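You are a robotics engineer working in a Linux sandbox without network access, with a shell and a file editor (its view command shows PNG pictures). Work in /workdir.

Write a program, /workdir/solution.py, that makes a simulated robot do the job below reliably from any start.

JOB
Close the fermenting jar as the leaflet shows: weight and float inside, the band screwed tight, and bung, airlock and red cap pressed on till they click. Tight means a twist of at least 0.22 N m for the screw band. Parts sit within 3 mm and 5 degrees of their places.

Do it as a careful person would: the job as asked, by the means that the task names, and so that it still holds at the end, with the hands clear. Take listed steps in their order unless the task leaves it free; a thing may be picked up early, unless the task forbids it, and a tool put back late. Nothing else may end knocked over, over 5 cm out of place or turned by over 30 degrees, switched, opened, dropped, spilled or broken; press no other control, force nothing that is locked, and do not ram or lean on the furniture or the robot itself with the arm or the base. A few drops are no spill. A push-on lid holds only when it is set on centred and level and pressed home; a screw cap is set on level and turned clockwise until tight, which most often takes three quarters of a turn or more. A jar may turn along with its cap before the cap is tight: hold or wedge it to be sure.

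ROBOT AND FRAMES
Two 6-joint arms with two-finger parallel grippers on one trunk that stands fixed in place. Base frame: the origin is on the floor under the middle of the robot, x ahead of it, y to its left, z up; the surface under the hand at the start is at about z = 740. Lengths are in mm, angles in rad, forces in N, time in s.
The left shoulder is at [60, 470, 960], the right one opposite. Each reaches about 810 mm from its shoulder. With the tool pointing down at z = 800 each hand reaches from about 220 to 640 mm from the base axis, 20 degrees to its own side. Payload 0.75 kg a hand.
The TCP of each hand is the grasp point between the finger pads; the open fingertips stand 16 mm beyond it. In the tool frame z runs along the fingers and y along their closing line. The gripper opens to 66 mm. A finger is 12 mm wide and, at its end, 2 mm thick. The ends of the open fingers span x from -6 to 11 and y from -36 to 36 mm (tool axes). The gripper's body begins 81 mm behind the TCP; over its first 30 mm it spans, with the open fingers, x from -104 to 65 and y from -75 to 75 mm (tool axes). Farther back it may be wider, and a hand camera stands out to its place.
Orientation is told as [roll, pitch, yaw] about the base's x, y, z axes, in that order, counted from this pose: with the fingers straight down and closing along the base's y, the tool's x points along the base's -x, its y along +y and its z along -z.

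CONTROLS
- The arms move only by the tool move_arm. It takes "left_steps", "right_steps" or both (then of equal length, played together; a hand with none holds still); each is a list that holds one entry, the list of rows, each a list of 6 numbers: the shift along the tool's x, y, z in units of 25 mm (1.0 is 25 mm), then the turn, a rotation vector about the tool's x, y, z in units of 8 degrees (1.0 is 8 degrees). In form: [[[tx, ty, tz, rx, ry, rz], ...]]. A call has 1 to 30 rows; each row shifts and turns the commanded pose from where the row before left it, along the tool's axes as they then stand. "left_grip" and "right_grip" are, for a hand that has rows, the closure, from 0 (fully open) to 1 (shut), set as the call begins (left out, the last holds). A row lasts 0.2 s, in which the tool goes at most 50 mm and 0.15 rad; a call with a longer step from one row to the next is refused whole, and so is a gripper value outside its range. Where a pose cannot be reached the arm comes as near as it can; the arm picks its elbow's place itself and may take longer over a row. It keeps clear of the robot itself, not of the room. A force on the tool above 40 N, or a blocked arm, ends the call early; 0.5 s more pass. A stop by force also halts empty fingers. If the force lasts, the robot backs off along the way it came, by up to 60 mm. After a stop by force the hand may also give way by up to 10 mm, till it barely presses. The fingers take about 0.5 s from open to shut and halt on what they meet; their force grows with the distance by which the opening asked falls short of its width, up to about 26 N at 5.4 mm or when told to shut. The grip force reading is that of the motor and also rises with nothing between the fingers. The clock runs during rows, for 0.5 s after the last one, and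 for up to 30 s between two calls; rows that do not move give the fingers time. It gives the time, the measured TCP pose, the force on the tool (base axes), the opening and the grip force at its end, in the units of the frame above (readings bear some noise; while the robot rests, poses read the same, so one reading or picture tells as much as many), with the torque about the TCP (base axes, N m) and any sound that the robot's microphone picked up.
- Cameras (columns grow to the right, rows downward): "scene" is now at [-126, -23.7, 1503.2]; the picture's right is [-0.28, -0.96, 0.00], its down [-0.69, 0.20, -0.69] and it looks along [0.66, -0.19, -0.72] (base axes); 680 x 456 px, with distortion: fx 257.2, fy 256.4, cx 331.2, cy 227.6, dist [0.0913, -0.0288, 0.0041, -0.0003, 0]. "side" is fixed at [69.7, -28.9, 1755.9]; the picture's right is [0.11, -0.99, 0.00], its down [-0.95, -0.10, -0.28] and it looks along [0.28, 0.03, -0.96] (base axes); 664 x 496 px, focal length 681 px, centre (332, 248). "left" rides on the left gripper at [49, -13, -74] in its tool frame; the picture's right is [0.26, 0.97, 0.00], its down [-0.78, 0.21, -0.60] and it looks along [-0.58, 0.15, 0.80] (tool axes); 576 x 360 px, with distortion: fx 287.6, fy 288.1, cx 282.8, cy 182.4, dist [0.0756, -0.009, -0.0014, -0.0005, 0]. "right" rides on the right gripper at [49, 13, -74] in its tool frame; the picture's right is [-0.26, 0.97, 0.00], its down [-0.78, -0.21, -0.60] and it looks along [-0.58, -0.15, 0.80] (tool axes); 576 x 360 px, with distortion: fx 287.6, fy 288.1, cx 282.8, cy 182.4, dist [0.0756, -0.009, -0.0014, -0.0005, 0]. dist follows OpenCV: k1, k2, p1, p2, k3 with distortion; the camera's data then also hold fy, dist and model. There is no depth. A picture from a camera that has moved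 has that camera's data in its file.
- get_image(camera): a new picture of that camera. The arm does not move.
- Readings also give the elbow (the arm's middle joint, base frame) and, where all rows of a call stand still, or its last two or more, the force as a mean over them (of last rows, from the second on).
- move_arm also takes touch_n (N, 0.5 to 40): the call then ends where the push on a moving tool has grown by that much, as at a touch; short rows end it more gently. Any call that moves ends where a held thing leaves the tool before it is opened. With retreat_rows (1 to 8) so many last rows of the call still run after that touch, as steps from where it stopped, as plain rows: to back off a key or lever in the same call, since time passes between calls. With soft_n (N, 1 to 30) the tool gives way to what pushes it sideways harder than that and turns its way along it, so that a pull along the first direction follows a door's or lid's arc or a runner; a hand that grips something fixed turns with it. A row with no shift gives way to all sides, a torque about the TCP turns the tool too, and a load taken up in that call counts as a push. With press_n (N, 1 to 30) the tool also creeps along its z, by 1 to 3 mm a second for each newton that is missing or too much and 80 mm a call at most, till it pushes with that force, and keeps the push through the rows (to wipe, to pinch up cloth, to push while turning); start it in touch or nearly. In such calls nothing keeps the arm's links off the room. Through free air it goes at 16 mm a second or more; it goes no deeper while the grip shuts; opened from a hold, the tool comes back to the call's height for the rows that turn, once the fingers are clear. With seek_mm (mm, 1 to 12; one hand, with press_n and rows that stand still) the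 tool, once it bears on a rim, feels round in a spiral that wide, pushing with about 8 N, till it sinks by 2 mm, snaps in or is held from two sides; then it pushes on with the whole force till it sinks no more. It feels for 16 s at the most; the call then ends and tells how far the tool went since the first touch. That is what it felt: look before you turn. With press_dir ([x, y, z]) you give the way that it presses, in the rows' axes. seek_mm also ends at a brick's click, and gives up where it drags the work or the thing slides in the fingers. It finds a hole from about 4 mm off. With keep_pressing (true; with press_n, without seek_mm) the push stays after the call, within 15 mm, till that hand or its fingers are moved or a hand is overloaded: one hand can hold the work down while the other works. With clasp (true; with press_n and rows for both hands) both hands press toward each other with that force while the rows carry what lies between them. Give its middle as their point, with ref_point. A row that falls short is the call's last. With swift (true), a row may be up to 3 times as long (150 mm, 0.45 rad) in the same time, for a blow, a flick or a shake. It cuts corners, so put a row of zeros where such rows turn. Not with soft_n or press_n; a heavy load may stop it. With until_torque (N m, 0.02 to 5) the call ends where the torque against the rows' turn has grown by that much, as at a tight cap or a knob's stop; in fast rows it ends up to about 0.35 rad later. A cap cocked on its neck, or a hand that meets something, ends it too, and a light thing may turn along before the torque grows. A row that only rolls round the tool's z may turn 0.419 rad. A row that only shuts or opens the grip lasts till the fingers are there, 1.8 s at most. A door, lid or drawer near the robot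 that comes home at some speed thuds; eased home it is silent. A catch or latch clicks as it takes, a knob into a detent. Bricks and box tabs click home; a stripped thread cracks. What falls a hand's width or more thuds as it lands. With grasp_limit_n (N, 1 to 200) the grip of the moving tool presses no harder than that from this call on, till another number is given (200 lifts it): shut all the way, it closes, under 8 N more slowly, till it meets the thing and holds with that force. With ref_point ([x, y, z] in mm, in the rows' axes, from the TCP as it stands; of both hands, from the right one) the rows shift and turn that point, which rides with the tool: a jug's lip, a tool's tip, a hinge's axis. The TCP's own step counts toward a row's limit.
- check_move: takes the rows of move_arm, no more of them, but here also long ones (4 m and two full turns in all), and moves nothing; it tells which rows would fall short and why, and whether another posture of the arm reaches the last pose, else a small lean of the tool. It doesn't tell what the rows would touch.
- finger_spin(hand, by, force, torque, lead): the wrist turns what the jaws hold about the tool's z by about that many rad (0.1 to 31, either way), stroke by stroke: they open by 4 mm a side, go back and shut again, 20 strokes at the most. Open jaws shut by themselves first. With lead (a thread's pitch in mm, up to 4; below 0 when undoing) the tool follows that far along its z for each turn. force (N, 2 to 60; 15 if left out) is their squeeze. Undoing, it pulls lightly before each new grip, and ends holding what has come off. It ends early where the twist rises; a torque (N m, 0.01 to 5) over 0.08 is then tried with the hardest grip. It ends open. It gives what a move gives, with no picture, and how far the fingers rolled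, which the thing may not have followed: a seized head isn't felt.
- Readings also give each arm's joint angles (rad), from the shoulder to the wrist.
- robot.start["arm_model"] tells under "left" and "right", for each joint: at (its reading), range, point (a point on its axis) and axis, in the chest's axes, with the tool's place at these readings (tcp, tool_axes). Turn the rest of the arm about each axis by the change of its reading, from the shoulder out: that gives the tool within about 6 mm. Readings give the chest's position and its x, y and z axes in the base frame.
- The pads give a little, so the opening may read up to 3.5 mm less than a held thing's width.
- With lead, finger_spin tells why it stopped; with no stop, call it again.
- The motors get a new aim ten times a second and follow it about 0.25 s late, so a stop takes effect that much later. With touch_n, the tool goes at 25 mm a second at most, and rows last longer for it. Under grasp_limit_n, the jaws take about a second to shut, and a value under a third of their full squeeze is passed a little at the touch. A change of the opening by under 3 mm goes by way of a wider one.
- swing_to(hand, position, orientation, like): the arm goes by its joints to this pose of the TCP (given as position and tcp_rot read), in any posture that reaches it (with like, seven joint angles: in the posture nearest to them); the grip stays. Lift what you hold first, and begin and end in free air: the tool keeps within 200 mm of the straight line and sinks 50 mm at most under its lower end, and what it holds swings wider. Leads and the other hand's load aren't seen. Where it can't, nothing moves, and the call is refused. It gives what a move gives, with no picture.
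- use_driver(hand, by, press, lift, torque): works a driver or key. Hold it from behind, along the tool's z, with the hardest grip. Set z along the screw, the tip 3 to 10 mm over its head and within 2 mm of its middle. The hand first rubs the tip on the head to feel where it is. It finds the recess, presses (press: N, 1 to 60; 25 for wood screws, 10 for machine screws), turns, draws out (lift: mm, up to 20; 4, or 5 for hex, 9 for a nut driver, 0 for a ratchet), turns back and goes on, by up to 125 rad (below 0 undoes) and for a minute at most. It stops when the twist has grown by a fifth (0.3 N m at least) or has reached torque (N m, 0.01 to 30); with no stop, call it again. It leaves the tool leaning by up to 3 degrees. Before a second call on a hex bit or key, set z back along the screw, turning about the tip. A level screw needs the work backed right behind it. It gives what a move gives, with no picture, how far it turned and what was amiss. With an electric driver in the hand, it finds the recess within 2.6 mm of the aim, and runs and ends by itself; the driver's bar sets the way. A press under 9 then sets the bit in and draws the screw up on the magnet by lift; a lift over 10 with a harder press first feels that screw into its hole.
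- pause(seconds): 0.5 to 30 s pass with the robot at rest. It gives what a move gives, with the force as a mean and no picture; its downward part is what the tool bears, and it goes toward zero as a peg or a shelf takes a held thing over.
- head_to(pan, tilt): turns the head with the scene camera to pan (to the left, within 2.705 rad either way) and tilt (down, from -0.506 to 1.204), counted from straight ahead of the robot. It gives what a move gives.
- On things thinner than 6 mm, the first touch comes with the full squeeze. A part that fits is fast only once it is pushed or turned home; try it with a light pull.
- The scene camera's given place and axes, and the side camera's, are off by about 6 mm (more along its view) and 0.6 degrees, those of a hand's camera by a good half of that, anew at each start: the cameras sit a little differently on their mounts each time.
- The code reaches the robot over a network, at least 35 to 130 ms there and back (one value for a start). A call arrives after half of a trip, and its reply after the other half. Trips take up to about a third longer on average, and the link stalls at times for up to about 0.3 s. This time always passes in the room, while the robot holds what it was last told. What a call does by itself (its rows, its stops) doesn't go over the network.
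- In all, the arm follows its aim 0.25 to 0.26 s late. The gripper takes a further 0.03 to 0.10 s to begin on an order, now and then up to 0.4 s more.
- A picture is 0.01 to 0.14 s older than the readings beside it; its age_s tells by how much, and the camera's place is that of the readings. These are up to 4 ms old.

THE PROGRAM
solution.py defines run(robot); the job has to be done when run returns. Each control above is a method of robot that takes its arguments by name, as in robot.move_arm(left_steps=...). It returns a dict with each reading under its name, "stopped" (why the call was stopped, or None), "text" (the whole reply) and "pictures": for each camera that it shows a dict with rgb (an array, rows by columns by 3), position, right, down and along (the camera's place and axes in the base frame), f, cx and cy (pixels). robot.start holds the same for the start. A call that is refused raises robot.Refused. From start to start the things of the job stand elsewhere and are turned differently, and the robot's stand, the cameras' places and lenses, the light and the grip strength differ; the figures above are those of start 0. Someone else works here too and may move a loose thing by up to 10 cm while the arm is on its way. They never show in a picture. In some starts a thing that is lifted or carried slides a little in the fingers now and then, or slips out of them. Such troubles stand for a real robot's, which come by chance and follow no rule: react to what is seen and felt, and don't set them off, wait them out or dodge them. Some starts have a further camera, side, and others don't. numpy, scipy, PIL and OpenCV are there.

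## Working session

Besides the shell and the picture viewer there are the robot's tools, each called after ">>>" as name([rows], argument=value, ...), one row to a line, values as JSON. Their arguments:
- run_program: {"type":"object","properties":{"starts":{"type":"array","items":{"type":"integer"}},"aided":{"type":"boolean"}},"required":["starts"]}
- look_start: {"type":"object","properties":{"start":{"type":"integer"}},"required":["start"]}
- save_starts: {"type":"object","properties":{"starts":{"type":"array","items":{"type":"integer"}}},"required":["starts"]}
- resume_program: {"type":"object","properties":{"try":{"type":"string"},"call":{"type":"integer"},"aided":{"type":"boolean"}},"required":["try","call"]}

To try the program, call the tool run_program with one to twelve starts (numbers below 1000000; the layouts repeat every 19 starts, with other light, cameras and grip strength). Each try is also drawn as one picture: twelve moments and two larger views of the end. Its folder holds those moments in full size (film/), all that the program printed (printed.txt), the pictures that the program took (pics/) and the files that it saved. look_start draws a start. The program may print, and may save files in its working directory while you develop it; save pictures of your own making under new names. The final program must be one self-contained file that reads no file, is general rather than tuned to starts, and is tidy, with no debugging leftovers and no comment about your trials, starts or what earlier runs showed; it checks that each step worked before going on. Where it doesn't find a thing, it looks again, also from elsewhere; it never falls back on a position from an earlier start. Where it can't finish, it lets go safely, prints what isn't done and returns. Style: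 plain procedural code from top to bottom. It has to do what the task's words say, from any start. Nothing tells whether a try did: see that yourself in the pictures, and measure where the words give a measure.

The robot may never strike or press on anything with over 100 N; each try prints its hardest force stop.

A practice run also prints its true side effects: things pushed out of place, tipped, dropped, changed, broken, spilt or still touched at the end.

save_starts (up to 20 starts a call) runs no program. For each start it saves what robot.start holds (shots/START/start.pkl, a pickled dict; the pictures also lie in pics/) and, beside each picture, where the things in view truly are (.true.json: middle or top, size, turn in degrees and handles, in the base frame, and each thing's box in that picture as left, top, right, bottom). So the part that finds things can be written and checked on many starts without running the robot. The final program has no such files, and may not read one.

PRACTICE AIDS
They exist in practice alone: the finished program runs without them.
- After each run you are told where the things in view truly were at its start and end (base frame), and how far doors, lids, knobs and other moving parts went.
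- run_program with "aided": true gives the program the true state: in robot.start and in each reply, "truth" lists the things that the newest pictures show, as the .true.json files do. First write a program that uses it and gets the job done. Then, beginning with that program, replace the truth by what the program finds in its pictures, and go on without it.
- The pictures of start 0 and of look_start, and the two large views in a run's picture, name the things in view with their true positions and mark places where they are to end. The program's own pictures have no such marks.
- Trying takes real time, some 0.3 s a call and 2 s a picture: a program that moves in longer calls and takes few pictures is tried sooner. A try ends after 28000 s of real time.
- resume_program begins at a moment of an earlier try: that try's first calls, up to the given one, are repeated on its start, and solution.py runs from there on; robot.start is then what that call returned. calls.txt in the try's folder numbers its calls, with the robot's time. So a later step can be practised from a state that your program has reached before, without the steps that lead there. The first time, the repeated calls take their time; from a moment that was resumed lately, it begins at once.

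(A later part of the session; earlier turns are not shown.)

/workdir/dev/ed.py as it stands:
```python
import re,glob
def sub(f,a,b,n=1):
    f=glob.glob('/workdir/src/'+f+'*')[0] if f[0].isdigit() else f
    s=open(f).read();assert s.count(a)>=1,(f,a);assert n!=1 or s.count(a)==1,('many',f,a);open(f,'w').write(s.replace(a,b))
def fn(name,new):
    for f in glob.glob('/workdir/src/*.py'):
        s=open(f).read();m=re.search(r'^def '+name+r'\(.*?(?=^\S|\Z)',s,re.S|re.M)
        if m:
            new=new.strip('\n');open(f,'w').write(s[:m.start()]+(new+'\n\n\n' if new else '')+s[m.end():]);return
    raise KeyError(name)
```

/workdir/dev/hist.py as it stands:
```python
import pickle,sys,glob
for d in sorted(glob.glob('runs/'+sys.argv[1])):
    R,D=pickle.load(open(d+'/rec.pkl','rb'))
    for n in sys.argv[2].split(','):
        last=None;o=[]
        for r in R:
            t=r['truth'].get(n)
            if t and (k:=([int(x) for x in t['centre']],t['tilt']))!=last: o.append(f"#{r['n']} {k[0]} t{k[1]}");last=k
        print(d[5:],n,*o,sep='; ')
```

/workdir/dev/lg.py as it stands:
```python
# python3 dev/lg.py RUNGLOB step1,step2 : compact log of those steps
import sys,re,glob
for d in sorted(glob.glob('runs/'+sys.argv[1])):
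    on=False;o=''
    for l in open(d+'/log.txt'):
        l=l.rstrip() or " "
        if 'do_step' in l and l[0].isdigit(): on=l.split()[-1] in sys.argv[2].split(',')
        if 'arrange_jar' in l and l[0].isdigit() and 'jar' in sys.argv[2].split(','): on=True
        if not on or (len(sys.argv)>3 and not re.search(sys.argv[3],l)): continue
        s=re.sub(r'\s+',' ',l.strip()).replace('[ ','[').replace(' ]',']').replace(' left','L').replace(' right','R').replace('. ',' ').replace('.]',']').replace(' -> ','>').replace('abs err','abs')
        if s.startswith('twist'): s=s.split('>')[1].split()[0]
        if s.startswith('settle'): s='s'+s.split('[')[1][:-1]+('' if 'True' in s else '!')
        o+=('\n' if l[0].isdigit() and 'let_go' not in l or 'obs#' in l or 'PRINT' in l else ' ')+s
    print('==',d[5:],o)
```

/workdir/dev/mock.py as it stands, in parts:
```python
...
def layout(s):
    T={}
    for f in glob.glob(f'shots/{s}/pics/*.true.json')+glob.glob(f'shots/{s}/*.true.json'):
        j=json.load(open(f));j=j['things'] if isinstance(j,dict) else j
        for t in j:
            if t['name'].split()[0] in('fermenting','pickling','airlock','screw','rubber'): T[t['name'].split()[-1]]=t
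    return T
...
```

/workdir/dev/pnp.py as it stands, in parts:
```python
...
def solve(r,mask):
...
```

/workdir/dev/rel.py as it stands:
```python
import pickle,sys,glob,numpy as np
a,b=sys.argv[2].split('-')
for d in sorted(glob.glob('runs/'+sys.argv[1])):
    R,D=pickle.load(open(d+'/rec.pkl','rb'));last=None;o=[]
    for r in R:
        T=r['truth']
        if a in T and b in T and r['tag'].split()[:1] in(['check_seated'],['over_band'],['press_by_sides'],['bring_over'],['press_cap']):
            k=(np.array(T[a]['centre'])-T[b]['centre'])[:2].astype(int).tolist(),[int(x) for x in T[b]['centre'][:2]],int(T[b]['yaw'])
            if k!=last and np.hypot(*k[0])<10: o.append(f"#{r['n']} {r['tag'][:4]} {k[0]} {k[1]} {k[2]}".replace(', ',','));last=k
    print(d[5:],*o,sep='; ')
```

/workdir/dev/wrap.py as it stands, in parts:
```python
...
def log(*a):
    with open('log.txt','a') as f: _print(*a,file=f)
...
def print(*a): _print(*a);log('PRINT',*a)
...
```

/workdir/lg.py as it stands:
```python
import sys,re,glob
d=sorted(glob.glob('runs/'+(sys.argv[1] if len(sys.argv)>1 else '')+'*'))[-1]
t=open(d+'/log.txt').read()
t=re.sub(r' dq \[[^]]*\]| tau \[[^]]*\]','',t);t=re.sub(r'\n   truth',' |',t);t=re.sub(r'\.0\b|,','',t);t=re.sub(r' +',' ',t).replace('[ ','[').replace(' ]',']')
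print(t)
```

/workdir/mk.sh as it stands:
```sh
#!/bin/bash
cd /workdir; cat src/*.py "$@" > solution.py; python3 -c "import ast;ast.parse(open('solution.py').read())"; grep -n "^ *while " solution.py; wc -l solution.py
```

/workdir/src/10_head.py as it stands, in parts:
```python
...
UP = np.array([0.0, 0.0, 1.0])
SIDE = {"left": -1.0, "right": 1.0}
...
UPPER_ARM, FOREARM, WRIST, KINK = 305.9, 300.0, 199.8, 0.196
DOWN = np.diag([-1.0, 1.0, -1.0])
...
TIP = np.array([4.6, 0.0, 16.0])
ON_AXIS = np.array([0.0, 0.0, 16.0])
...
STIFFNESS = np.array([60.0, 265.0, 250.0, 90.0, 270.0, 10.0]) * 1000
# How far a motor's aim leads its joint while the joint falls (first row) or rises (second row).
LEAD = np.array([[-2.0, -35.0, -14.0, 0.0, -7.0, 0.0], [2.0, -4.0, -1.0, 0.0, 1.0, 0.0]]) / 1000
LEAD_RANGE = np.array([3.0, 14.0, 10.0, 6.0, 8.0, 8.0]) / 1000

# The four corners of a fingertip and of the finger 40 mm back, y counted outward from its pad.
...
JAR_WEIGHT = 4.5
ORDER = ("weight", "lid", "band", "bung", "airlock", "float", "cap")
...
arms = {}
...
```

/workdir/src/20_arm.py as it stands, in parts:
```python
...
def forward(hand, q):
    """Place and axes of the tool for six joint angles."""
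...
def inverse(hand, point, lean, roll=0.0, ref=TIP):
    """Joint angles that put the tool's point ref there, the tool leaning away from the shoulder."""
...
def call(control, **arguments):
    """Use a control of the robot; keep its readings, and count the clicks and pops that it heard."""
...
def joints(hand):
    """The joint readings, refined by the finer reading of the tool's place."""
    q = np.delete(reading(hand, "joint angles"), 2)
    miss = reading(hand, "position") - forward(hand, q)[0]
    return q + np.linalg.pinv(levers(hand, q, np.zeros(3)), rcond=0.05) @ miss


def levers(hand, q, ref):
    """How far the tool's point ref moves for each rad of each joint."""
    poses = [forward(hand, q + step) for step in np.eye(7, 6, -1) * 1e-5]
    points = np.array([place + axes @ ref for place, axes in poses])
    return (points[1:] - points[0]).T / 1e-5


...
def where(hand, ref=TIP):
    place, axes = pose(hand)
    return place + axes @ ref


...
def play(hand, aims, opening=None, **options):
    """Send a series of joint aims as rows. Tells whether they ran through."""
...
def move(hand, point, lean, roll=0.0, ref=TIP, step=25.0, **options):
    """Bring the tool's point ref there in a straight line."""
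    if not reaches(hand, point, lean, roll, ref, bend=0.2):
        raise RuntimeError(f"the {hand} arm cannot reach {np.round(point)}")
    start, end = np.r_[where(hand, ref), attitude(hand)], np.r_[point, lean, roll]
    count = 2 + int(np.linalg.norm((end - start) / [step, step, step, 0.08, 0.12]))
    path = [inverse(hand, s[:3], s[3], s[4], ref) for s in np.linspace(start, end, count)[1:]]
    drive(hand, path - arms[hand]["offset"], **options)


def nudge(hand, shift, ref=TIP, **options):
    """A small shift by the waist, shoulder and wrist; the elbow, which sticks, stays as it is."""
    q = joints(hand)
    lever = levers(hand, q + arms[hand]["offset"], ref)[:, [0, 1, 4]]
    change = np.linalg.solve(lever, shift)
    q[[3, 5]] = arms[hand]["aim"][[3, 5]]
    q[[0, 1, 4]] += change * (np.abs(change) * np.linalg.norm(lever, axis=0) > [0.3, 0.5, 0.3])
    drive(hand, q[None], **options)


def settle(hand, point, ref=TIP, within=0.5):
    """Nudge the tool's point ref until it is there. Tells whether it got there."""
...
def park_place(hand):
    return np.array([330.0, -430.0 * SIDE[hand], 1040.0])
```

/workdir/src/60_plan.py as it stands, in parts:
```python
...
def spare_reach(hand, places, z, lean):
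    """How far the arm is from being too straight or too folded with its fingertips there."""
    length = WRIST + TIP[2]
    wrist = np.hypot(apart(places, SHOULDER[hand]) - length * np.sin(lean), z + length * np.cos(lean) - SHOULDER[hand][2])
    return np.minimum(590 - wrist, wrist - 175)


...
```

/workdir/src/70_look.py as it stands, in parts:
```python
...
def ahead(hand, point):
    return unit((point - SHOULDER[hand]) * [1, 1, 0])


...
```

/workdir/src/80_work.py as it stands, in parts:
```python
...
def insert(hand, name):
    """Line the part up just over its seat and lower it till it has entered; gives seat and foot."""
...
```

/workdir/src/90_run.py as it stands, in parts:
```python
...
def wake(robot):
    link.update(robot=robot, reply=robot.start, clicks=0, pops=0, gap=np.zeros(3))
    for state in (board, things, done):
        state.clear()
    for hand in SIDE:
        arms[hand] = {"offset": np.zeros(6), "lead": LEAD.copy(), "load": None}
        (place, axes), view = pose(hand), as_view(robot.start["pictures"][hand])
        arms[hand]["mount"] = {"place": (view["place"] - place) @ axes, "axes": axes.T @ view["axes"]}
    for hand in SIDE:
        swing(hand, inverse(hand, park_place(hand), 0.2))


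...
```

```bash
cd /workdir && python3 dev/hist.py 042_start0 bung; python3 dev/hist.py 037_start8 bung; python3 dev/hist.py 042_start7 float;  python3 - <<'E'
exec(open('dev/mock.py').read().split('class Fake')[0])
for s in range(19):
    T=layout(s)
    print(s,' '.join('%s(%d,%d,%d)'%(n[:3],*T[n]['centre'][:2],T[n]['foot_top_z'][0]-740) for n in ['jar','board',*ORDER] if n in T), T['board'].get('turn'))
E
ls runs | tail -20; grep -E "END|do_step|get_bearings|arrange" runs/042_start7/log.txt
```

```text
042_start0; bung; #4 [288, -264, 752] t0; #248 [202, -270, 752] t90; #253 [202, -272, 751] t90
037_start8; bung; #4 [508, -113, 752] t0; #278 [557, -99, 752] t180
042_start7; float; #4 [335, -23, 779] t0; #406 [396, -6, 779] t0; #440 [313, 215, 1021] t1; #452 [338, 192, 987] t2; #464 [338, 190, 987] t1; #484 [338, 190, 937] t0; #636 [338, 187, 937] t0; #652 [338, 188, 937] t0
0 jar(335,107,0) boa(330,-110,0) wei(290,-25,18) lid(370,-25,18) ban(365,-110,18) bun(288,-264,0) air(438,141,0) flo(285,-85,18) cap(290,-198,18) None
1 jar(531,176,0) boa(361,-95,0) wei(313,-14,18) lid(392,-6,18) ban(396,-91,18) bun(448,117,0) air(546,42,0) flo(313,-74,18) cap(330,-186,18) None
2 jar(481,71,0) boa(379,-148,0) wei(331,-68,18) lid(411,-60,18) ban(414,-145,18) bun(380,-377,0) air(365,135,0) flo(332,-128,18) cap(349,-240,18) None
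3 jar(375,161,0) boa(381,-177,0) wei(335,-96,18) lid(415,-90,18) ban(416,-175,18) bun(542,114,0) air(574,-27,0) flo(335,-156,18) cap(348,-268,18) None
4 jar(337,65,0) boa(362,-302,0) wei(311,-224,18) lid(390,-212,18) ban(397,-297,18) bun(482,-122,0) air(403,-34,0) flo(314,-284,18) cap(335,-395,18) None
5 jar(434,244,0) boa(387,-179,0) wei(345,-95,18) lid(425,-93,18) ban(422,-178,18) bun(291,-12,0) air(436,142,0) flo(341,-155,18) cap(349,-268,18) None
6 jar(432,89,0) boa(357,-207,0) wei(335,-116,18) lid(413,-131,18) ban(391,-214,18) bun(359,-397,0) air(473,-23,0) flo(318,-174,18) cap(301,-285,18) None
7 jar(467,195,0) boa(383,-41,0) wei(331,37,18) lid(410,49,18) ban(418,-36,18) bun(533,23,0) air(559,-243,0) flo(335,-23,18) cap(357,-134,18) None
8 jar(403,103,0) boa(362,-106,0) wei(325,-20,18) lid(404,-22,18) ban(397,-106,18) bun(508,-113,0) air(485,-299,0) flo(318,-79,18) cap(320,-193,18) None
9 jar(357,11,0) boa(430,-210,0) wei(390,-125,18) lid(470,-125,18) ban(465,-210,18) bun(390,-235,6) air(293,-260,0) flo(385,-185,18) cap(390,-298,18) None
10 jar(479,200,0) boa(346,-101,0) wei(303,-17,18) lid(383,-14,18) ban(381,-100,18) bun(512,-67,0) air(518,-174,0) flo(300,-77,18) cap(309,-190,18) None
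11 jar(396,228,0) boa(360,-192,0) wei(305,-115,18) lid(384,-101,18) ban(395,-185,18) bun(292,-9,0) air(420,-2,0) flo(311,-175,18) cap(337,-285,18) None
12 jar(440,88,0) boa(362,-158,0) wei(306,-82,18) lid(384,-66,18) ban(396,-151,18) bun(560,-94,0) air(569,-12,0) flo(313,-142,18) cap(340,-252,18) None
13 jar(395,173,0) boa(356,-108,0) wei(332,-17,18) lid(411,-32,18) ban(390,-115,18) bun(538,152,0) air(564,-270,0) flo(316,-76,18) cap(301,-188,18) None
14 jar(377,96,0) boa(375,-199,0) wei(335,-113,18) lid(415,-114,18) ban(410,-199,18) bun(551,-110,0) air(455,47,0) flo(330,-173,18) cap(334,-286,18) None
15 jar(415,115,0) boa(331,-140,0) wei(288,-57,18) lid(368,-53,18) ban(366,-139,18) bun(316,175,0) air(523,-109,0) flo(285,-117,18) cap(295,-230,18) None
16 jar(495,36,0) boa(329,-103,0) wei(290,-18,18) lid(370,-18,18) ban(364,-103,18) bun(479,-71,0) air(360,-388,0) flo(284,-78,18) cap(289,-191,18) None
17 jar(408,171,0) boa(383,-124,0) wei(360,-33,18) lid(438,-48,18) ban(418,-131,18) bun(439,58,0) air(385,45,0) flo(344,-91,18) cap(328,-203,18) None
18 jar(534,166,0) boa(395,-137,0) wei(386,-43,18) lid(461,-70,18) ban(428,-149,18) bun(390,125,0) air(570,-42,0) flo(361,-98,18) cap(327,-206,18) None
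040_start101
040_start102
040_start103
040_start104
040_start105
040_start106
040_start107
040_start108
040_start109
040_start110
040_start111
040_start5
041_start0
041_start8
042_start0
042_start12
042_start2
042_start3
042_start4
042_start7
3 #2 get_bearings
51 #30 arrange_jar
94 #51 do_step weight
140 #86 do_step lid
192 #124 do_step band
260 #174 do_step screwed
356 #231 do_step tight
387 #255 do_step bung
500 #341 do_step airlock
582 #401 do_step float
625 #419 arrange_jar
625 #419 do_step float
712 #485 do_step cap
END 961 real 1608
```

```bash
cd /workdir && python3 dev/lg.py '042*' screwed,tight | cut -c1-260; python3 dev/rel.py '042*' weight-jar | cut -c1-700
```

```text
== 042_start0 
219 #159 do_step screwed
219 #159 over_bandL -2.90 66.00
obs#164 ja73 we70 li57 ba75 band-lid [0.2 -0.3 -2.3] tilt [0.1 -0.1] TRUE [0 -1 -2] tilt 0 abs [-0.8 -0.5 -0.9] s8! lowerL>0.39 [2] [-2.8 6.4 -2.9] gripL 0>62.20 [1] 0.10 0.05 0.05 0.07 0.09 0.11 0.10 0.04 0.05 0.02 0.02 0.13 0.05 0.08 0.02 gripL 66.00>66.00 [
274 #194 over_bandL -2.90 66.00
obs#199 ja74 we48 li51 ba73 band-lid [0 -0.3 -4.2] tilt [-0 -0.1] TRUE [0 0 -5] tilt 0 abs [-0.5 -0.5 -2.4] s8! lowerL>-0.45 [1] [1.1 -1.1 0.3] gripL 0>62.20 [1] 0.08 0.04 0.04 0.09 0.07 0.05 0.16 0.13 0.03 gripL 66.00>66.00 [1]
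319 #222 do_step tight
319 #222 over_bandL -0.50 50
obs#226 ja73 we52 li54 ba79 band-lid [0.2 -0.3 -6.7] tilt [-0.2 -0] TRUE [1 -1 -7] tilt 0 abs [-1 0.3 -1.5] s8! lowerL>4.61 [4] [-3.9 4.9 3.6] -0.03 -0.04 0.40 0.47 0.07
== 042_start12 
215 #143 do_step screwed
215 #143 over_bandL -2.90 66.00
obs#148 ja71 we77 li64 ba66 band-lid [-0.1 0 -2.4] tilt [0.1 0] TRUE [0 0 -2] tilt 0 abs [2.2 1 -1.3] s1 lowerL>-0.71 [0] [11.6 -11.7 1.1] gripL 0>62.30 [1] 0.10 0.07 0.07 0.03 0.06 0.07 0.09 0.07 0.03 0.04 0.09 0.08 0.04 0.05 0.06 gripL 66.00>65.90 [1]
261 #169 over_bandL -2.90 66.00
obs#174 ja60 we72 li54 ba70 band-lid [-0.2 -0.2 -4] tilt [0 -0.1] TRUE [-1 0 -5] tilt 0 abs [0.8 1.1 -3] s3 lowerL>0.61 [1] [-3.8 3.4 -1.1] gripL 0>62.30 [1] 0.01 0.03 0.06 0.05 0.05 0.05 0.08 0.15 0.12 0.03 gripL 66.00>65.90 [1]
304 #193 do_step tight
304 #193 over_bandL -0.50 50
obs#197 ja61 we61 li41 ba76 band-lid [-0 0.2 -7.6] tilt [-0 0] TRUE [0 0 -7] tilt 0 abs [1.1 2.6 -0.8] s7 lowerL>5.30 [4] [-9.7 8.4 -2.2] 0.02 0.00 0.21 0.32 0.43 -0.03
== 042_start2 
227 #162 do_step screwed
227 #162 over_bandL -2.90 66.00
obs#167 ja69 we80 li65 ba81 band-lid [0.1 -0.3 -2.2] tilt [0.2 -0] TRUE [0 0 -2] tilt 0 abs [4.2 -2.3 -1.7] s3 lowerL>-0.53 [2] [-0.3 0.9 -1.5] gripL 0>61.40 [1] 0.07 0.07 0.11 0.10 0.10 0.08 0.08 0.06 0.06 0.08 0.07 0.08 0.06 0.05 -0.01 gripL 66.00>66.00 [1]
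278 #192 over_bandL -2.90 66.00
obs#197 ja69 we72 li50 ba71 band-lid [-0.1 -0.3 -4.1] tilt [0.1 -0] TRUE [-1 0 -5] tilt 0 abs [3.9 -2.3 -2.9] s8! lowerL>11.56 [6] [-1.7 1.5 0.6] gripL 66.00>66.00 [1]
PRINT screwed: the fingers did not get round the band
312 #214 clear_hands
324 #217 do_step screwed
324 #217 over_bandL -2.90 66.00
obs#222 ja69 we69 li48 ba72 band-lid [-0 -0.3 -4.2] tilt [0.1 -0.1] TRUE [-1 0 -5] tilt 0 abs [3.8 -2.3 -2.6] s8! lowerL>0.24 [1] [-11.7 12.2 -1.1] gripL 0>62.40 [1] 0.07 0.09 0.07 0.08 0.08 0.09 0.28 0.09 gripL 66.00>66.00 [1]
370 #245 do_step tight
370 #245 over_bandL -0.50 50
obs#249 ja74 we65 li62 ba83 band-lid [0 -0.3 -7.2] tilt [-0.1 -0.1] TRUE [0 0 -7] tilt 0 abs [3.7 -1.2 -2] s3 lowerL>5.21 [5] [4.4 -4.2 2.6] 0.01 -0.01 0.35 0.31 0.47 0.08
== 042_start3 
258 #184 do_step screwed
258 #184 over_bandL -2.90 66.00
obs#189 ja70 we79 li66 ba73 band-lid [0.1 0.2 -2.3] tilt [0 -0] TRUE [1 0 -2] tilt 0 abs [3.4 -5.3 -1.2] s5 lowerL>0.04 [2] [-1.3 3.9 -0.3] gripL 0>62.10 [1] 0.05 0.05 0.06 0.06 0.08 0.02 0.04 0.06 0.09 0.08 0.04 0.07 0.01 0.06 0.01 gripL 66.00>66.00 [1]
311 #216 over_bandL -2.90 66.00
obs#221 ja65 we33 li57 ba81 band-lid [-0.3 -0.1 -4.1] tilt [0 -0.1] TRUE [-1 0 -6] tilt 0 abs [2.8 -5.1 -1.6] s8! lowerL>0.36 [4] [4.2 -4.8 -0.2] gripL 0>61.90 [1] -0.01 0.03 0.02 0.07 -0.00 -0.02 0.03 0.06 0.08 0.15 0.12 -0.00 gripL 66.00>66.00 [1]
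366 #250 do_step tight
366 #250 over_bandL -0.50 50
obs#254 ja81 we77 li64 ba81 band-lid [0.3 0.2 -7.2] tilt [-0 0] TRUE [0 0 -7] tilt 0 abs [1.8 -4.6 -0.5] s8! lowerL>5.17 [4] [-5.3 6.7 0.2] -0.01 -0.03 0.27 0.37 0.40 0.03
== 042_start4 
216 #156 do_step screwed
216 #156 over_bandL -2.90 66.00
obs#161 ja77 we31 li55 ba55 band-lid [-0.2 -0 -2.3] tilt [-0 -0.1] TRUE [0 0 -2] tilt 0 abs [5.5 -2.4 0.2] s1 lowerL>-0.25 [1] [1.1 -1.2 -1] gripL 0>62.30 [1] 0.06 0.08 0.06 0.08 0.06 0.04 0.06 0.06 0.08 0.04 0.03 0.04 0.06 0.10 0.05 gripL 66.00>66.10 [1]
263 #183 over_bandL -2.90 66.00
obs#188 ja67 we67 li38 ba62 band-lid [-0.2 0 -3.9] tilt [-0.1 -0] TRUE [0 0 -5] tilt 0 abs [6.8 -2.2 -3.5] s8! lowerL>0.72 [1] [3.2 -4.5 -0.7] gripL 0>61.90 [1] 0.12 0.09 0.08 0.09 0.02 0.04 0.22 0.23 0.08 gripL 66.00>66.10 [1]
308 #211 do_step tight
308 #211 over_bandL -0.50 50
obs#215 ja57 we57 li55 ba79 band-lid [0 -0.2 -7.4] tilt [-0.2 0] TRUE [0 0 -7] tilt 0 abs [4.4 -1.1 -0.5] s6 lowerL>5.43 [4] [-0.2 0.9 4.4] -0.03 -0.01 0.54 0.54 0.07
== 042_start7 
260 #174 do_step screwed
260 #174 over_bandL -2.90 66.00
obs#179 ja74 we79 li62 ba70 band-lid [0.2 0.2 -2.8] tilt [0.1 0.1] TRUE [1 0 -2] tilt 0 abs [4.2 0.7 -1.3] s2 lowerL>-0.22 [1] [0.3 -1.1 1.3] gripL 0>61.40 [1] -0.02 0.02 0.03 0.04 0.01 0.04 0.05 0.06 0.01 0.09 0.06 0.07 0.03 0.07 -0.03 gripL 66.00>65.90 [1]
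307 #202 over_bandL -2.90 66.00
obs#207 ja68 we73 li48 ba72 band-lid [-0.1 -0.2 -4.6] tilt [0 -0] TRUE [0 -1 -5] tilt 0 abs [4.1 0.9 -2.2] s8! lowerL>-0.19 [1] [-4 1.8 -1.6] gripL 0>62.40 [1] 0.04 0.06 0.09 0.05 0.02 0.05 -0.04 0.18 0.12 -0.01 gripL 66.00>65.90 [1]
356 #231 do_step tight
356 #231 over_bandL -0.50 50
obs#235 ja71 we66 li34 ba87 band-lid [-0.3 -0.1 -8.1] tilt [-0 -0] TRUE [-1 -1 -7] tilt 0 abs [2.2 1.6 -0.9] s8! lowerL>5.31 [4] [0.4 -0.7 5.8] -0.07 -0.11 0.30 0.46 0.40 0.03
042_start0; #97 chec [0,1] [311,78] -8; #158 chec [0,2] [310,78] -7; #198 over [0,1] [308,81] -18; #225 over [1,1] [307,78] -53
042_start12; #71 chec [1,-1] [440,88] 105; #173 over [1,-1] [442,89] 96; #196 over [-1,-1] [441,89] 39; #231 brin [-1,-1] [436,89] 14; #260 chec [-2,-1] [437,89] 14; #325 chec [-1,-1] [437,88] 14; #345 brin [0,-2] [410,116] 16
042_start2; #88 chec [1,-1] [419,68] -64; #161 chec [1,-1] [419,67] -65; #196 over [1,-1] [421,69] -72; #248 over [1,-2] [425,69] -87; #279 brin [0,-2] [422,71] -112; #301 chec [0,-1] [422,71] -112; #340 brin [0,-2] [422,71] -112; #366 chec [0,-1] [422,71] -112; #485 pres [0,-1] [423,71] -112; #518 pres [0,-1] [423,71] -113; #559 pres [-1,2] [424,71] -114; #592 pres [0,1] [424,71] -114; #625 pres [0,2] [424,71] -114
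042_start3; #98 chec [1,0] [346,114] -114; #220 over [3,1] [346,115] -118; #253 over [1,-6] [353,110] 111; #289 brin [-2,-5] [353,114] 87; #524 brin [-1,-5] [353,114] 87
042_start4; #91 chec [2,-1] [312,61] 25; #187 over [2,-1] [316,67] 22; #214 over [1,-2] [316,67] -19; #246 brin [0,-2] [315,67] -37
042_start7; #85 chec [1,-1] [334,184] 33; #173 chec [0,-2] [334,184] 33; #206 over [0,-1] [332,185] 8; #234 over [-1,-1] [334,187] -45; #277 brin [-1,0] [334,189] -72; #321 chec [0,-2] [335,189] -73; #357 brin [1,-2] [336,189] -72; #440 brin [2,-2] [336,189] -72; #616 chec [2,-3] [336,189] -72; #636 pres [3,-3] [336,189] -71; #652 pres [3,-3] [336,189] -72
```

```bash
cd /workdir && python3 dev/lg.py '042_start[27]' bung,airlock,float,cap | cut -c1-200 | grep -v "obs#" | head -90
```

```text
== 042_start2 
394 #265 do_step bung
394 #265 pickR bung 0.60 s1 lowerR>-1.62 [2] [3.3 -0.1 -4.8] gripR 0 200>22.40 [1]
406 #274 insertR bung
406 #274 bring_overR bung
440 #299 check_seatedR bung bung
441 #302 press_by_sides bung
461 #315 do_step airlock
461 #315 pickL airlock 0.70 s8! lowerL>-1.09 [6] [-2.8 3.8 -2.8] gripL 0 9>32.00 [1]
490 #336 insertL airlock
490 #336 bring_overL airlock
527 #364 check_seatedL airlock airlock
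528 #367 press_by_sides bung
553 #384 do_step float
553 #384 pickL float 0.60 s2 lowerL>0.60 [2] [-4.4 8.8 1.7] gripL 0 200>23.10 [1]
573 #397 insertL float
573 #397 bring_overL float
600 #417 check_seatedL float float
602 #420 do_step cap
602 #420 pickR cap 0.70 s1 lowerR>0.03 [2] [-2 -2.2 -2.1] gripR 0 200>36.90 [1]
614 #429 insertR cap
614 #429 bring_overR cap
650 #456 check_seatedR cap cap
651 #459 press_by_sides bung
685 #482 press_by_sides airlock
711 #500 press_by_sides bung
733 #515 press_by_sides airlock
761 #534 press_by_sides bung
791 #556 press_by_sides airlock
818 #574 press_by_sides bung
839 #589 press_by_sides bung
859 #603 press_by_sides bung
PRINT cap: not all of these have clicked: bung, airlock, cap
884 #620 clear_hands
891 #622 do_step cap
891 #622 press_cap
909 #633 clear_hands END 916 real 1483
== 042_start7 
387 #255 do_step bung
387 #255 pickL bung 0.50 s8! lowerL>-0.05 [2] [-3.1 3.3 -0.2] gripL 0 200>22.40 [1]
412 #273 insertL bung
412 #273 bring_overL bung
470 #319 check_seatedL bung bung
472 #322 press_by_sides bung
500 #341 do_step airlock
500 #341 pickR airlock 0.90 s1 lowerR>-0.70 [6] [-3.2 -1.7 -2.2] gripR 0 9>31.00 [1]
521 #354 insertR airlock
521 #354 bring_overR airlock
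555 #381 check_seatedR airlock airlock
557 #384 press_by_sides bung
582 #401 do_step float
582 #401 pickL float 0.50
PRINT float: the float is not where it was
594 #406 clear_hands
601 #408 survey () (float)
625 #419 arrange_jar best_place>([341.9 189.6 739.7] None None) [0]
625 #419 do_step float
625 #419 pickL float 0.50 s8! lowerL>-0.01 [2] [-0.7 0.7 -0.9] gripL 0 200>23.00 [1]
651 #436 insertL float
651 #436 bring_overL float
710 #482 check_seatedL float float
712 #485 do_step cap
712 #485 pickL cap 0.60 s8! lowerL>1.04 [4] [-6.9 12.1 5.4] gripL 0 200>36.20 [1]
744 #505 insertL cap
744 #505 bring_overL cap
878 #614 check_seatedL cap cap
879 #617 press_by_sides bung
907 #633 press_by_sides airlock
932 #649 press_cap
953 #665 clear_hands END 961 real 1608
```

```bash
cd /workdir && for s in 2 7 12; do echo == $s; sed -n '/do_step bung/,$p' runs/042_start$s/log.txt | grep -E "do_step|PRINT|>>>|END|press_|lower|let_go|grip" | sed -E 's/ +/ /g; s/\[[^]]*\.[^]]*\]//' | tr '\n' ';' | sed 's/do_step/\n/g' | cut -c1-2200; done
```

```text
== 2
394 #265 
 bung; lower right -> -1.62 [2] ; grip right 0 200 -> 22.40 [1]; lower right -> -1.18 [3] ; lower right -> -0.70 [1] ; lower right -> 11.88 [5] ;434 #296 let_go right; grip right 40 -> 40.30 [1];441 #302 press_by_sides bung; grip left 0 200 -> 22.60 [1]; >>> snap; lower left -> 10.70 [1] ; grip left 66.00 -> 66.00 [1];461 #315 
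 airlock; lower left -> -1.09 [6] ; grip left 0 9 -> 32.00 [1]; lower left -> -0.29 [4] ; lower left -> -0.75 [2] ; >>> snap, pop; lower left -> 10.67 [3] ;521 #361 let_go left; grip left 50 -> 49.90 [1];528 #367 press_by_sides bung; grip left 0 200 -> 23.90 [1]; >>> snap; lower left -> 10.88 [1] ; grip left 66.00 -> 65.80 [1];553 #384 
 float; lower left -> 0.60 [2] ; grip left 0 200 -> 23.10 [1]; lower left -> 0.68 [2] ; lower left -> 0.03 [4] ;597 #415 let_go left; grip left 40 -> 40.30 [1];602 #420 
 cap; lower right -> 0.03 [2] ; grip right 0 200 -> 36.90 [1]; >>> pop; lower right -> -1.89 [2] ; lower right -> -2.39 [0] ;646 #454 let_go right; grip right 54 -> 53.80 [1];651 #459 press_by_sides bung; >>> snap; grip left 0 200 -> 22.60 [1]; lower left -> 12.11 [5] ; grip left 66.00 -> 65.80 [1];685 #482 press_by_sides airlock; grip left 0 9 -> 31.70 [1]; >>> pop; lower left -> 12.07 [1] ; grip left 66.00 -> 65.80 [1];711 #500 press_by_sides bung; grip left 0 200 -> 23.90 [1]; >>> snap; lower left -> 10.72 [2] ; grip left 66.00 -> 66.00 [1];733 #515 press_by_sides airlock; grip left 0 9 -> 31.70 [1]; >>> pop; lower left -> 11.79 [2] ; grip left 66.00 -> 65.80 [1];761 #534 press_by_sides bung; >>> snap; grip left 0 200 -> 22.90 [1]; lower left -> 12.58 [5] ; grip left 66.00 -> 65.80 [1];791 #556 press_by_sides airlock; grip left 0 9 -> 31.70 [1]; >>> pop; lower left -> 11.71 [1] ; grip left 66.00 -> 65.80 [1];818 #574 press_by_sides bung; >>> snap; grip left 0 200 -> 22.90 [1]; >>> pop; lower left -> 12.56 [5] ; grip left 66.00 -> 65.80 [1];839 #589 press_by_sides bung; >>> pop; grip left 0 200 -> 22.90 [1]; >>> snap; lower left -> 12.32 [1] ; grip left 66.00 -> 65.80 [1];859 #603 press_by_sides bung; grip left 0 200 -> 22.90 [1]; lower left -> 12.17 [5] ; grip left 66.00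 -> 65.50 [1];PRINT cap: not all of these have clicked: bung, airlock, cap;891 #622 
 cap;891 #622 press_cap; >>> snap, snap;END 916 real 1483;
== 7
387 #255 
 bung; lower left -> -0.05 [2] ; grip left 0 200 -> 22.40 [1]; lower left -> 0.00 [5] ; lower left -> 0.39 [1] ; lower left -> 10.98 [6] ;466 #317 let_go left; grip left 40 -> 40.30 [1];472 #322 press_by_sides bung; grip right 0 200 -> 22.40 [1]; >>> snap; lower right -> 10.54 [2] ; grip right 66.00 -> 65.90 [1];500 #341 
 airlock; lower right -> -0.70 [6] ; grip right 0 9 -> 31.00 [1]; lower right -> 0.74 [2] ; lower right -> 0.14 [1] ; >>> snap, pop; lower right -> 8.28 [4] ;550 #378 let_go right; grip right 50 -> 49.90 [1];557 #384 press_by_sides bung; grip right 0 200 -> 22.10 [1]; >>> snap; lower right -> 11.82 [2] ; grip right 66.00 -> 65.90 [1];582 #401 
 float;PRINT float: the float is not where it was;625 #419 
 float; lower left -> -0.01 [2] ; grip left 0 200 -> 23.00 [1]; lower left -> -0.38 [3] ; lower left -> 0.58 [4] ;707 #480 let_go left; grip left 40 -> 40.30 [1];712 #485 
 cap; lower left -> 1.04 [4] ; grip left 0 200 -> 36.20 [1]; lower left -> 7.00 [3] ; >>> pop; lower left -> 6.04 [2] ; lower left -> 6.20 [4] ; lower left -> 0.32 [3] ; lower left -> -0.18 [0] ;875 #612 let_go left; grip left 54 -> 54.10 [1];879 #617 press_by_sides bung; >>> snap; grip right 0 200 -> 22.10 [1]; lower right -> 12.09 [5] ; grip right 66.00 -> 65.90 [1];907 #633 press_by_sides airlock; grip right 0 9 -> 31.00 [1]; lower right -> 11.84 [5] ; grip right 66.00 -> 65.90 [1];932 #649 press_cap; >>> snap;END 961 real 1608;
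== 12
333 #216 
 bung; lower right -> -0.68 [2] ; grip right 0 200 -> 22.00 [1]; lower right -> 0.75 [5] ; lower right -> 0.78 [1] ; lower right -> 9.56 [7] ;386 #256 let_go right; grip right 40 -> 40.00 [1];391 #261 press_by_sides bung; grip left 0 200 -> 21.20 [1]; >>> snap; lower left -> 10.40 [1] ; grip left 66.00 -> 65.50 [1];415 #276 
 airlock; lower right -> -2.93 [6] ; grip right 0 9 -> 31.70 [1]; lower right -> 0.61 [3] ; lower right -> -0.76 [1] ; >>> snap; lower right -> 10.70 [3] ;472 #320 let_go right; grip right 50 -> 50.00 [1];PRINT airlock: the airlock sits  mm off its place;488 #328 
 airlock; lower left -> 0.80 [7] ; grip left 0 9 -> 31.30 [1];PRINT airlock: the jar is not where it was; >>> pop; lower left -> 3.59 [6] ;533 #361 let_go left; grip left 50 -> 50.00 [1]; lower left -> -1.40 [3] ; grip left 0 200 -> 61.90 [1]; grip left 66 -> 65.90 [1]; arrange_jar() if step == "jar" else 
(step); File "solution.py", line 1286, in 
; raise RuntimeError(f"the {name} was not gripped");RuntimeError: the jar was not gripped;END 576 real 903;
```

```bash
cd /workdir && cp -r src src_042b && cat > /tmp/e1.py <<'E'
exec(open('/workdir/dev/ed.py').read())
sub('10','''LEAD = np.array([[-2.0, -35.0, -14.0, 0.0, -7.0, 0.0], [2.0, -4.0, -1.0, 0.0, 1.0, 0.0]]) / 1000
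LEAD_RANGE = np.array([3.0, 14.0, 10.0, 6.0, 8.0, 8.0]) / 1000
''','''# The shoulder's lead also grows with how far upper arm, forearm and hand are stretched out.
LEAD = np.array([[-2.5, -2.4, -14.0, 0.0, -7.0, 0.0], [3.0, 8.5, -1.0, 0.0, 1.0, 0.0]]) / 1000
SAG = np.outer([1.0, 0.42], [24.0, 16.0, 8.0]) / 1000
LEAD_RANGE = np.array([8.0, 12.0, 10.0, 0.0, 8.0, 0.0]) / 1000
LEARNING = np.array([0.7, 0.7, 0.6, 0.0, 0.4, 0.0])
''')
fn('swing','''
def planar(hand, point, ref):
    """Joint angles at which waist, shoulder and wrist alone have brought the tool's point ref there."""
    q, offset = joints(hand), arms[hand]["offset"]
    q[[3, 5]] = arms[hand]["aim"][[3, 5]]
    for _ in range(3):
        place, axes = forward(hand, q + offset)
        q[[0, 1, 4]] += np.linalg.solve(levers(hand, q + offset, ref)[:, [0, 1, 4]], point - place - axes @ ref)
    return q


def held(hand):
    return arms[hand]["load"] and arms[hand]["load"]["name"]


def aim_for(hand, q, sense=0.0, push=0.0):
    """The motors' aim for joints that fall (sense -1), rest or rise (1) while the tool pushes down with so many N."""
    lead = LEAD + arms[hand]["lead"]
    lead[:, 1] -= SAG @ np.sin(np.cumsum([q[1] + KINK, q[2] - KINK, q[4]]))
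    strain = (JAR_WEIGHT * (held(hand) == "jar") - push) * levers(hand, q, ON_AXIS)[2] / STIFFNESS
    return q + (1 - sense) / 2 * lead[0] + (1 + sense) / 2 * lead[1] + strain


def swing(hand, q):
    """Go by the joints. This also tells where the motors aim."""
    aim = aim_for(hand, q)
    place, axes = forward(hand, aim)
    call("swing_to", hand=hand, position=place.tolist(), like=np.insert(aim, 2, 0.0).tolist(),
         orientation=Rotation.from_matrix(axes @ DOWN).as_euler("xyz").tolist())
    arms[hand]["aim"] = aim
''')
fn('drive','''
def drive(hand, path, ref=TIP, learn=True, **options):
    """Follow a joint path, each motor leading by its friction, and end with the motors at ease.
    In free air, what the joints then miss corrects their leads."""
    steps = np.diff(path, axis=0)
    senses = np.sign(steps) * (np.abs(steps) > 1e-5)
    aims = [aim_for(hand, q, sense) for q, sense in zip(path, [senses[0], *senses])]
    if np.abs(steps[0]).max() < 0.015:
        del aims[0]
    if not play(hand, aims + [aims[-1], aim_for(hand, path[-1])], **options):
        raise RuntimeError(f"the {hand} arm was stopped on its way")
    if learn and held(hand) != "jar":
        miss = path[-1] - planar(hand, where(hand, ref), ref)
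        shares = 0.75 * np.abs(senses[-1]) + np.outer([-0.25, 0.25], senses[-1])
        arms[hand]["lead"] = np.clip(arms[hand]["lead"] + LEARNING * shares * miss, -LEAD_RANGE, LEAD_RANGE)
''')
sub('20','''    path = [inverse(hand, s[:3], s[3], s[4], ref) for s in np.linspace(start, end, count)[1:]]
    drive(hand, path - arms[hand]["offset"], **options)''','''    path = [inverse(hand, s[:3], s[3], s[4], ref) for s in np.linspace(start, end, count)]
    drive(hand, path - arms[hand]["offset"], ref, **options)''')
fn('nudge','''
def nudge(hand, shift, ref=TIP, **options):
    """A small shift by the waist, shoulder and wrist; the elbow, which sticks, stays as it is."""
    start, end = (planar(hand, where(hand, ref) + each, ref) for each in (0.0, shift))
    effect = np.abs(end - start) * np.linalg.norm(levers(hand, start, ref), axis=0)
    drive(hand, [start, np.where(effect > [0.3, 0.5, 0, 0, 0.3, 0], end, start)], ref, **options)
''')
sub('90','"lead": LEAD.copy()','"lead": np.zeros((2, 6))')
E
python3 /tmp/e1.py && cat > /tmp/t.py <<'E'
def run(robot):
    wake(robot)
    rng=np.random.default_rng(int(abs(robot.start['left_position'][0])*10))
    for i in range(14):
        hand=('left','right')[i//7]
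        if i==7: move('left',park_place('left'),0.2)
        lean=rng.choice([0,.25,.5,.5,.6,.7,.9,1.1]);roll=-2.9*(lean==0)
        p=np.array([rng.uniform(300,400),SIDE[hand]*rng.uniform(-200,60),rng.uniform(915,1000)])
        ref=TIP+[8,0,14]
        for k in range(40):
            if spare_reach(hand,p,p[2]+30,lean)<20: p-=5*ahead(hand,p)
        move(hand,p+16*UP,lean,roll,ref,step=35)
        log('case',hand,lean,p)
        settle(hand,p+9*UP,ref,within=2.5)
        settle(hand,p+4*UP,ref,within=1.0)
        settle(hand,p+3*UP+rng.normal(0,1,3)*[1,1,.5],ref,within=.6)
E
./mk.sh /tmp/t.py dev/wrap.py
```

```text
1427 solution.py
```

>>> run_program(starts=[0,3,7,4], aided=true)

```text
start 0: the program ran to its end; ended at 3 s after 2 calls; force stops 0; side effects: none; picture: runs/043_start0/film.png
truly, at the start (base frame, mm): fermenting jar middle [335.0, 107.0, 807.0], turned -3.0 degrees; pickling weight middle [290.0, -25.0, 771.0], turned -90.0 degrees; airlock lid middle [370.0, -25.0, 767.0], turned -90.0 degrees; airlock float middle [285.0, -85.0, 779.0], turned -90.0 degrees; screw band middle [365.0, -110.0, 767.0], turned -90.0 degrees; rubber bung middle [288.0, -264.0, 752.0], turned 42.0 degrees; airlock middle [438.0, 141.0, 778.0], turned -114.0 degrees; airlock cap middle [290.0, -198.0, 764.0], turned -90.0 degrees; airlock parts board middle [330.0, -110.0, 749.0], turned -90.0 degrees; fermenting jar leaflet middle [638.0, 130.0, 873.0], turned -93.0 degrees
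truly, at the end (base frame, mm): fermenting jar middle [335.0, 107.0, 807.0], turned -3.0 degrees; pickling weight middle [290.0, -25.0, 771.0], turned -90.0 degrees; airlock lid middle [370.0, -25.0, 767.0], turned -90.0 degrees; airlock float middle [285.0, -85.0, 779.0], turned -90.0 degrees; screw band middle [365.0, -110.0, 767.0], turned -90.0 degrees; rubber bung middle [288.0, -264.0, 752.0], turned 42.0 degrees; airlock middle [438.0, 141.0, 778.0], turned -114.0 degrees; airlock cap middle [290.0, -198.0, 764.0], turned -90.0 degrees; shipping label middle [445.0, 770.0, 815.0], turned -90.0 degrees; airlock parts board middle [330.0, -110.0, 749.0], turned -90.0 degrees

start 3: the program ran to its end; ended at 4 s after 2 calls; force stops 0; side effects: none; picture: runs/043_start3/film.png
truly, at the start (base frame, mm): fermenting jar middle [375.0, 161.0, 807.0], turned -109.0 degrees; pickling weight middle [335.0, -96.0, 771.0], turned -86.0 degrees; airlock lid middle [415.0, -90.0, 767.0], turned -86.0 degrees; airlock float middle [335.0, -156.0, 779.0], turned -86.0 degrees; screw band middle [416.0, -175.0, 767.0], turned -86.0 degrees; rubber bung middle [542.0, 114.0, 752.0], turned -8.0 degrees; airlock middle [574.0, -27.0, 778.0], turned -31.0 degrees; airlock cap middle [348.0, -268.0, 764.0], turned -86.0 degrees; airlock parts board middle [381.0, -177.0, 749.0], turned -86.0 degrees; fermenting jar leaflet middle [732.0, 142.0, 873.0], turned -97.0 degrees
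truly, at the end (base frame, mm): fermenting jar middle [375.0, 161.0, 807.0], turned -109.0 degrees; pickling weight middle [335.0, -96.0, 771.0], turned -86.0 degrees; airlock lid middle [415.0, -90.0, 767.0], turned -86.0 degrees; airlock float middle [335.0, -156.0, 779.0], turned -86.0 degrees; screw band middle [416.0, -175.0, 767.0], turned -86.0 degrees; rubber bung middle [542.0, 114.0, 752.0], turned -8.0 degrees; airlock middle [574.0, -27.0, 778.0], turned -31.0 degrees; airlock cap middle [348.0, -268.0, 764.0], turned -86.0 degrees; airlock parts board middle [381.0, -177.0, 749.0], turned -86.0 degrees; shipping label middle [545.0, 720.0, 815.0], turned -90.0 degrees

start 7: the program ran to its end; ended at 3 s after 2 calls; force stops 0; side effects: none; picture: runs/043_start7/film.png
truly, at the start (base frame, mm): fermenting jar middle [467.0, 195.0, 807.0], turned 45.0 degrees; pickling weight middle [331.0, 37.0, 771.0], turned -81.0 degrees; airlock lid middle [410.0, 49.0, 767.0], turned -81.0 degrees; airlock float middle [335.0, -23.0, 779.0], turned -81.0 degrees; screw band middle [418.0, -36.0, 767.0], turned -81.0 degrees; rubber bung middle [533.0, 23.0, 752.0], turned -142.0 degrees; airlock middle [559.0, -243.0, 778.0], turned 170.0 degrees; airlock cap middle [357.0, -134.0, 764.0], turned -81.0 degrees; airlock parts board middle [383.0, -41.0, 749.0], turned -81.0 degrees; fermenting jar leaflet middle [680.0, 204.0, 873.0], turned -85.0 degrees
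truly, at the end (base frame, mm): fermenting jar middle [467.0, 195.0, 807.0], turned 45.0 degrees; pickling weight middle [331.0, 37.0, 771.0], turned -81.0 degrees; airlock lid middle [410.0, 49.0, 767.0], turned -81.0 degrees; airlock float middle [335.0, -23.0, 779.0], turned -81.0 degrees; screw band middle [418.0, -36.0, 767.0], turned -81.0 degrees; rubber bung middle [533.0, 23.0, 752.0], turned -142.0 degrees; airlock middle [559.0, -243.0, 778.0], turned 170.0 degrees; airlock cap middle [357.0, -134.0, 764.0], turned -81.0 degrees

start 4: the program ran to its end; ended at 3 s after 2 calls; force stops 0; side effects: none; picture: runs/043_start4/film.png
truly, at the start (base frame, mm): fermenting jar middle [337.0, 65.0, 807.0], turned 28.0 degrees; pickling weight middle [311.0, -224.0, 771.0], turned -82.0 degrees; airlock lid middle [390.0, -212.0, 767.0], turned -82.0 degrees; airlock float middle [314.0, -284.0, 779.0], turned -82.0 degrees; screw band middle [397.0, -297.0, 767.0], turned -82.0 degrees; rubber bung middle [482.0, -122.0, 752.0], turned -21.0 degrees; airlock middle [403.0, -34.0, 778.0], turned -53.0 degrees; airlock cap middle [335.0, -395.0, 764.0], turned -82.0 degrees; airlock parts board middle [362.0, -302.0, 749.0], turned -82.0 degrees; fermenting jar leaflet middle [704.0, 10.0, 873.0], turned -91.0 degrees
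truly, at the end (base frame, mm): fermenting jar middle [337.0, 65.0, 807.0], turned 28.0 degrees; pickling weight middle [311.0, -224.0, 771.0], turned -82.0 degrees; airlock lid middle [390.0, -212.0, 767.0], turned -82.0 degrees; airlock float middle [314.0, -284.0, 779.0], turned -82.0 degrees; screw band middle [397.0, -297.0, 767.0], turned -82.0 degrees; rubber bung middle [482.0, -122.0, 752.0], turned -21.0 degrees; airlock middle [403.0, -34.0, 778.0], turned -53.0 degrees; airlock cap middle [335.0, -395.0, 764.0], turned -82.0 degrees; airlock parts board middle [362.0, -302.0, 749.0], turned -82.0 degrees; shipping label middle [495.0, 620.0, 815.0], turned -90.0 degrees; label feeder middle [521.0, 620.0, 777.0], turned -90.0 degrees
```

```bash
cd /workdir && tail -12 runs/043_start0/log.txt
```

```text
  File "solution.py", line 1424, in run
    try: _run(_R(robot))
         ~~~~^^^^^^^^^^^
  File "solution.py", line 1351, in run
    move(hand,p+16*UP,lean,roll,ref,step=35)
    ~~~~^^^^^^^^^^^^^^^^^^^^^^^^^^^^^^^^^^^^
  File "solution.py", line 277, in move
    drive(hand, path - arms[hand]["offset"], ref, **options)
    ~~~~~^^^^^^^^^^^^^^^^^^^^^^^^^^^^^^^^^^^^^^^^^^^^^^^^^^^
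TypeError: drive() takes 2 positional arguments but 3 were given

END 3 real 3
```

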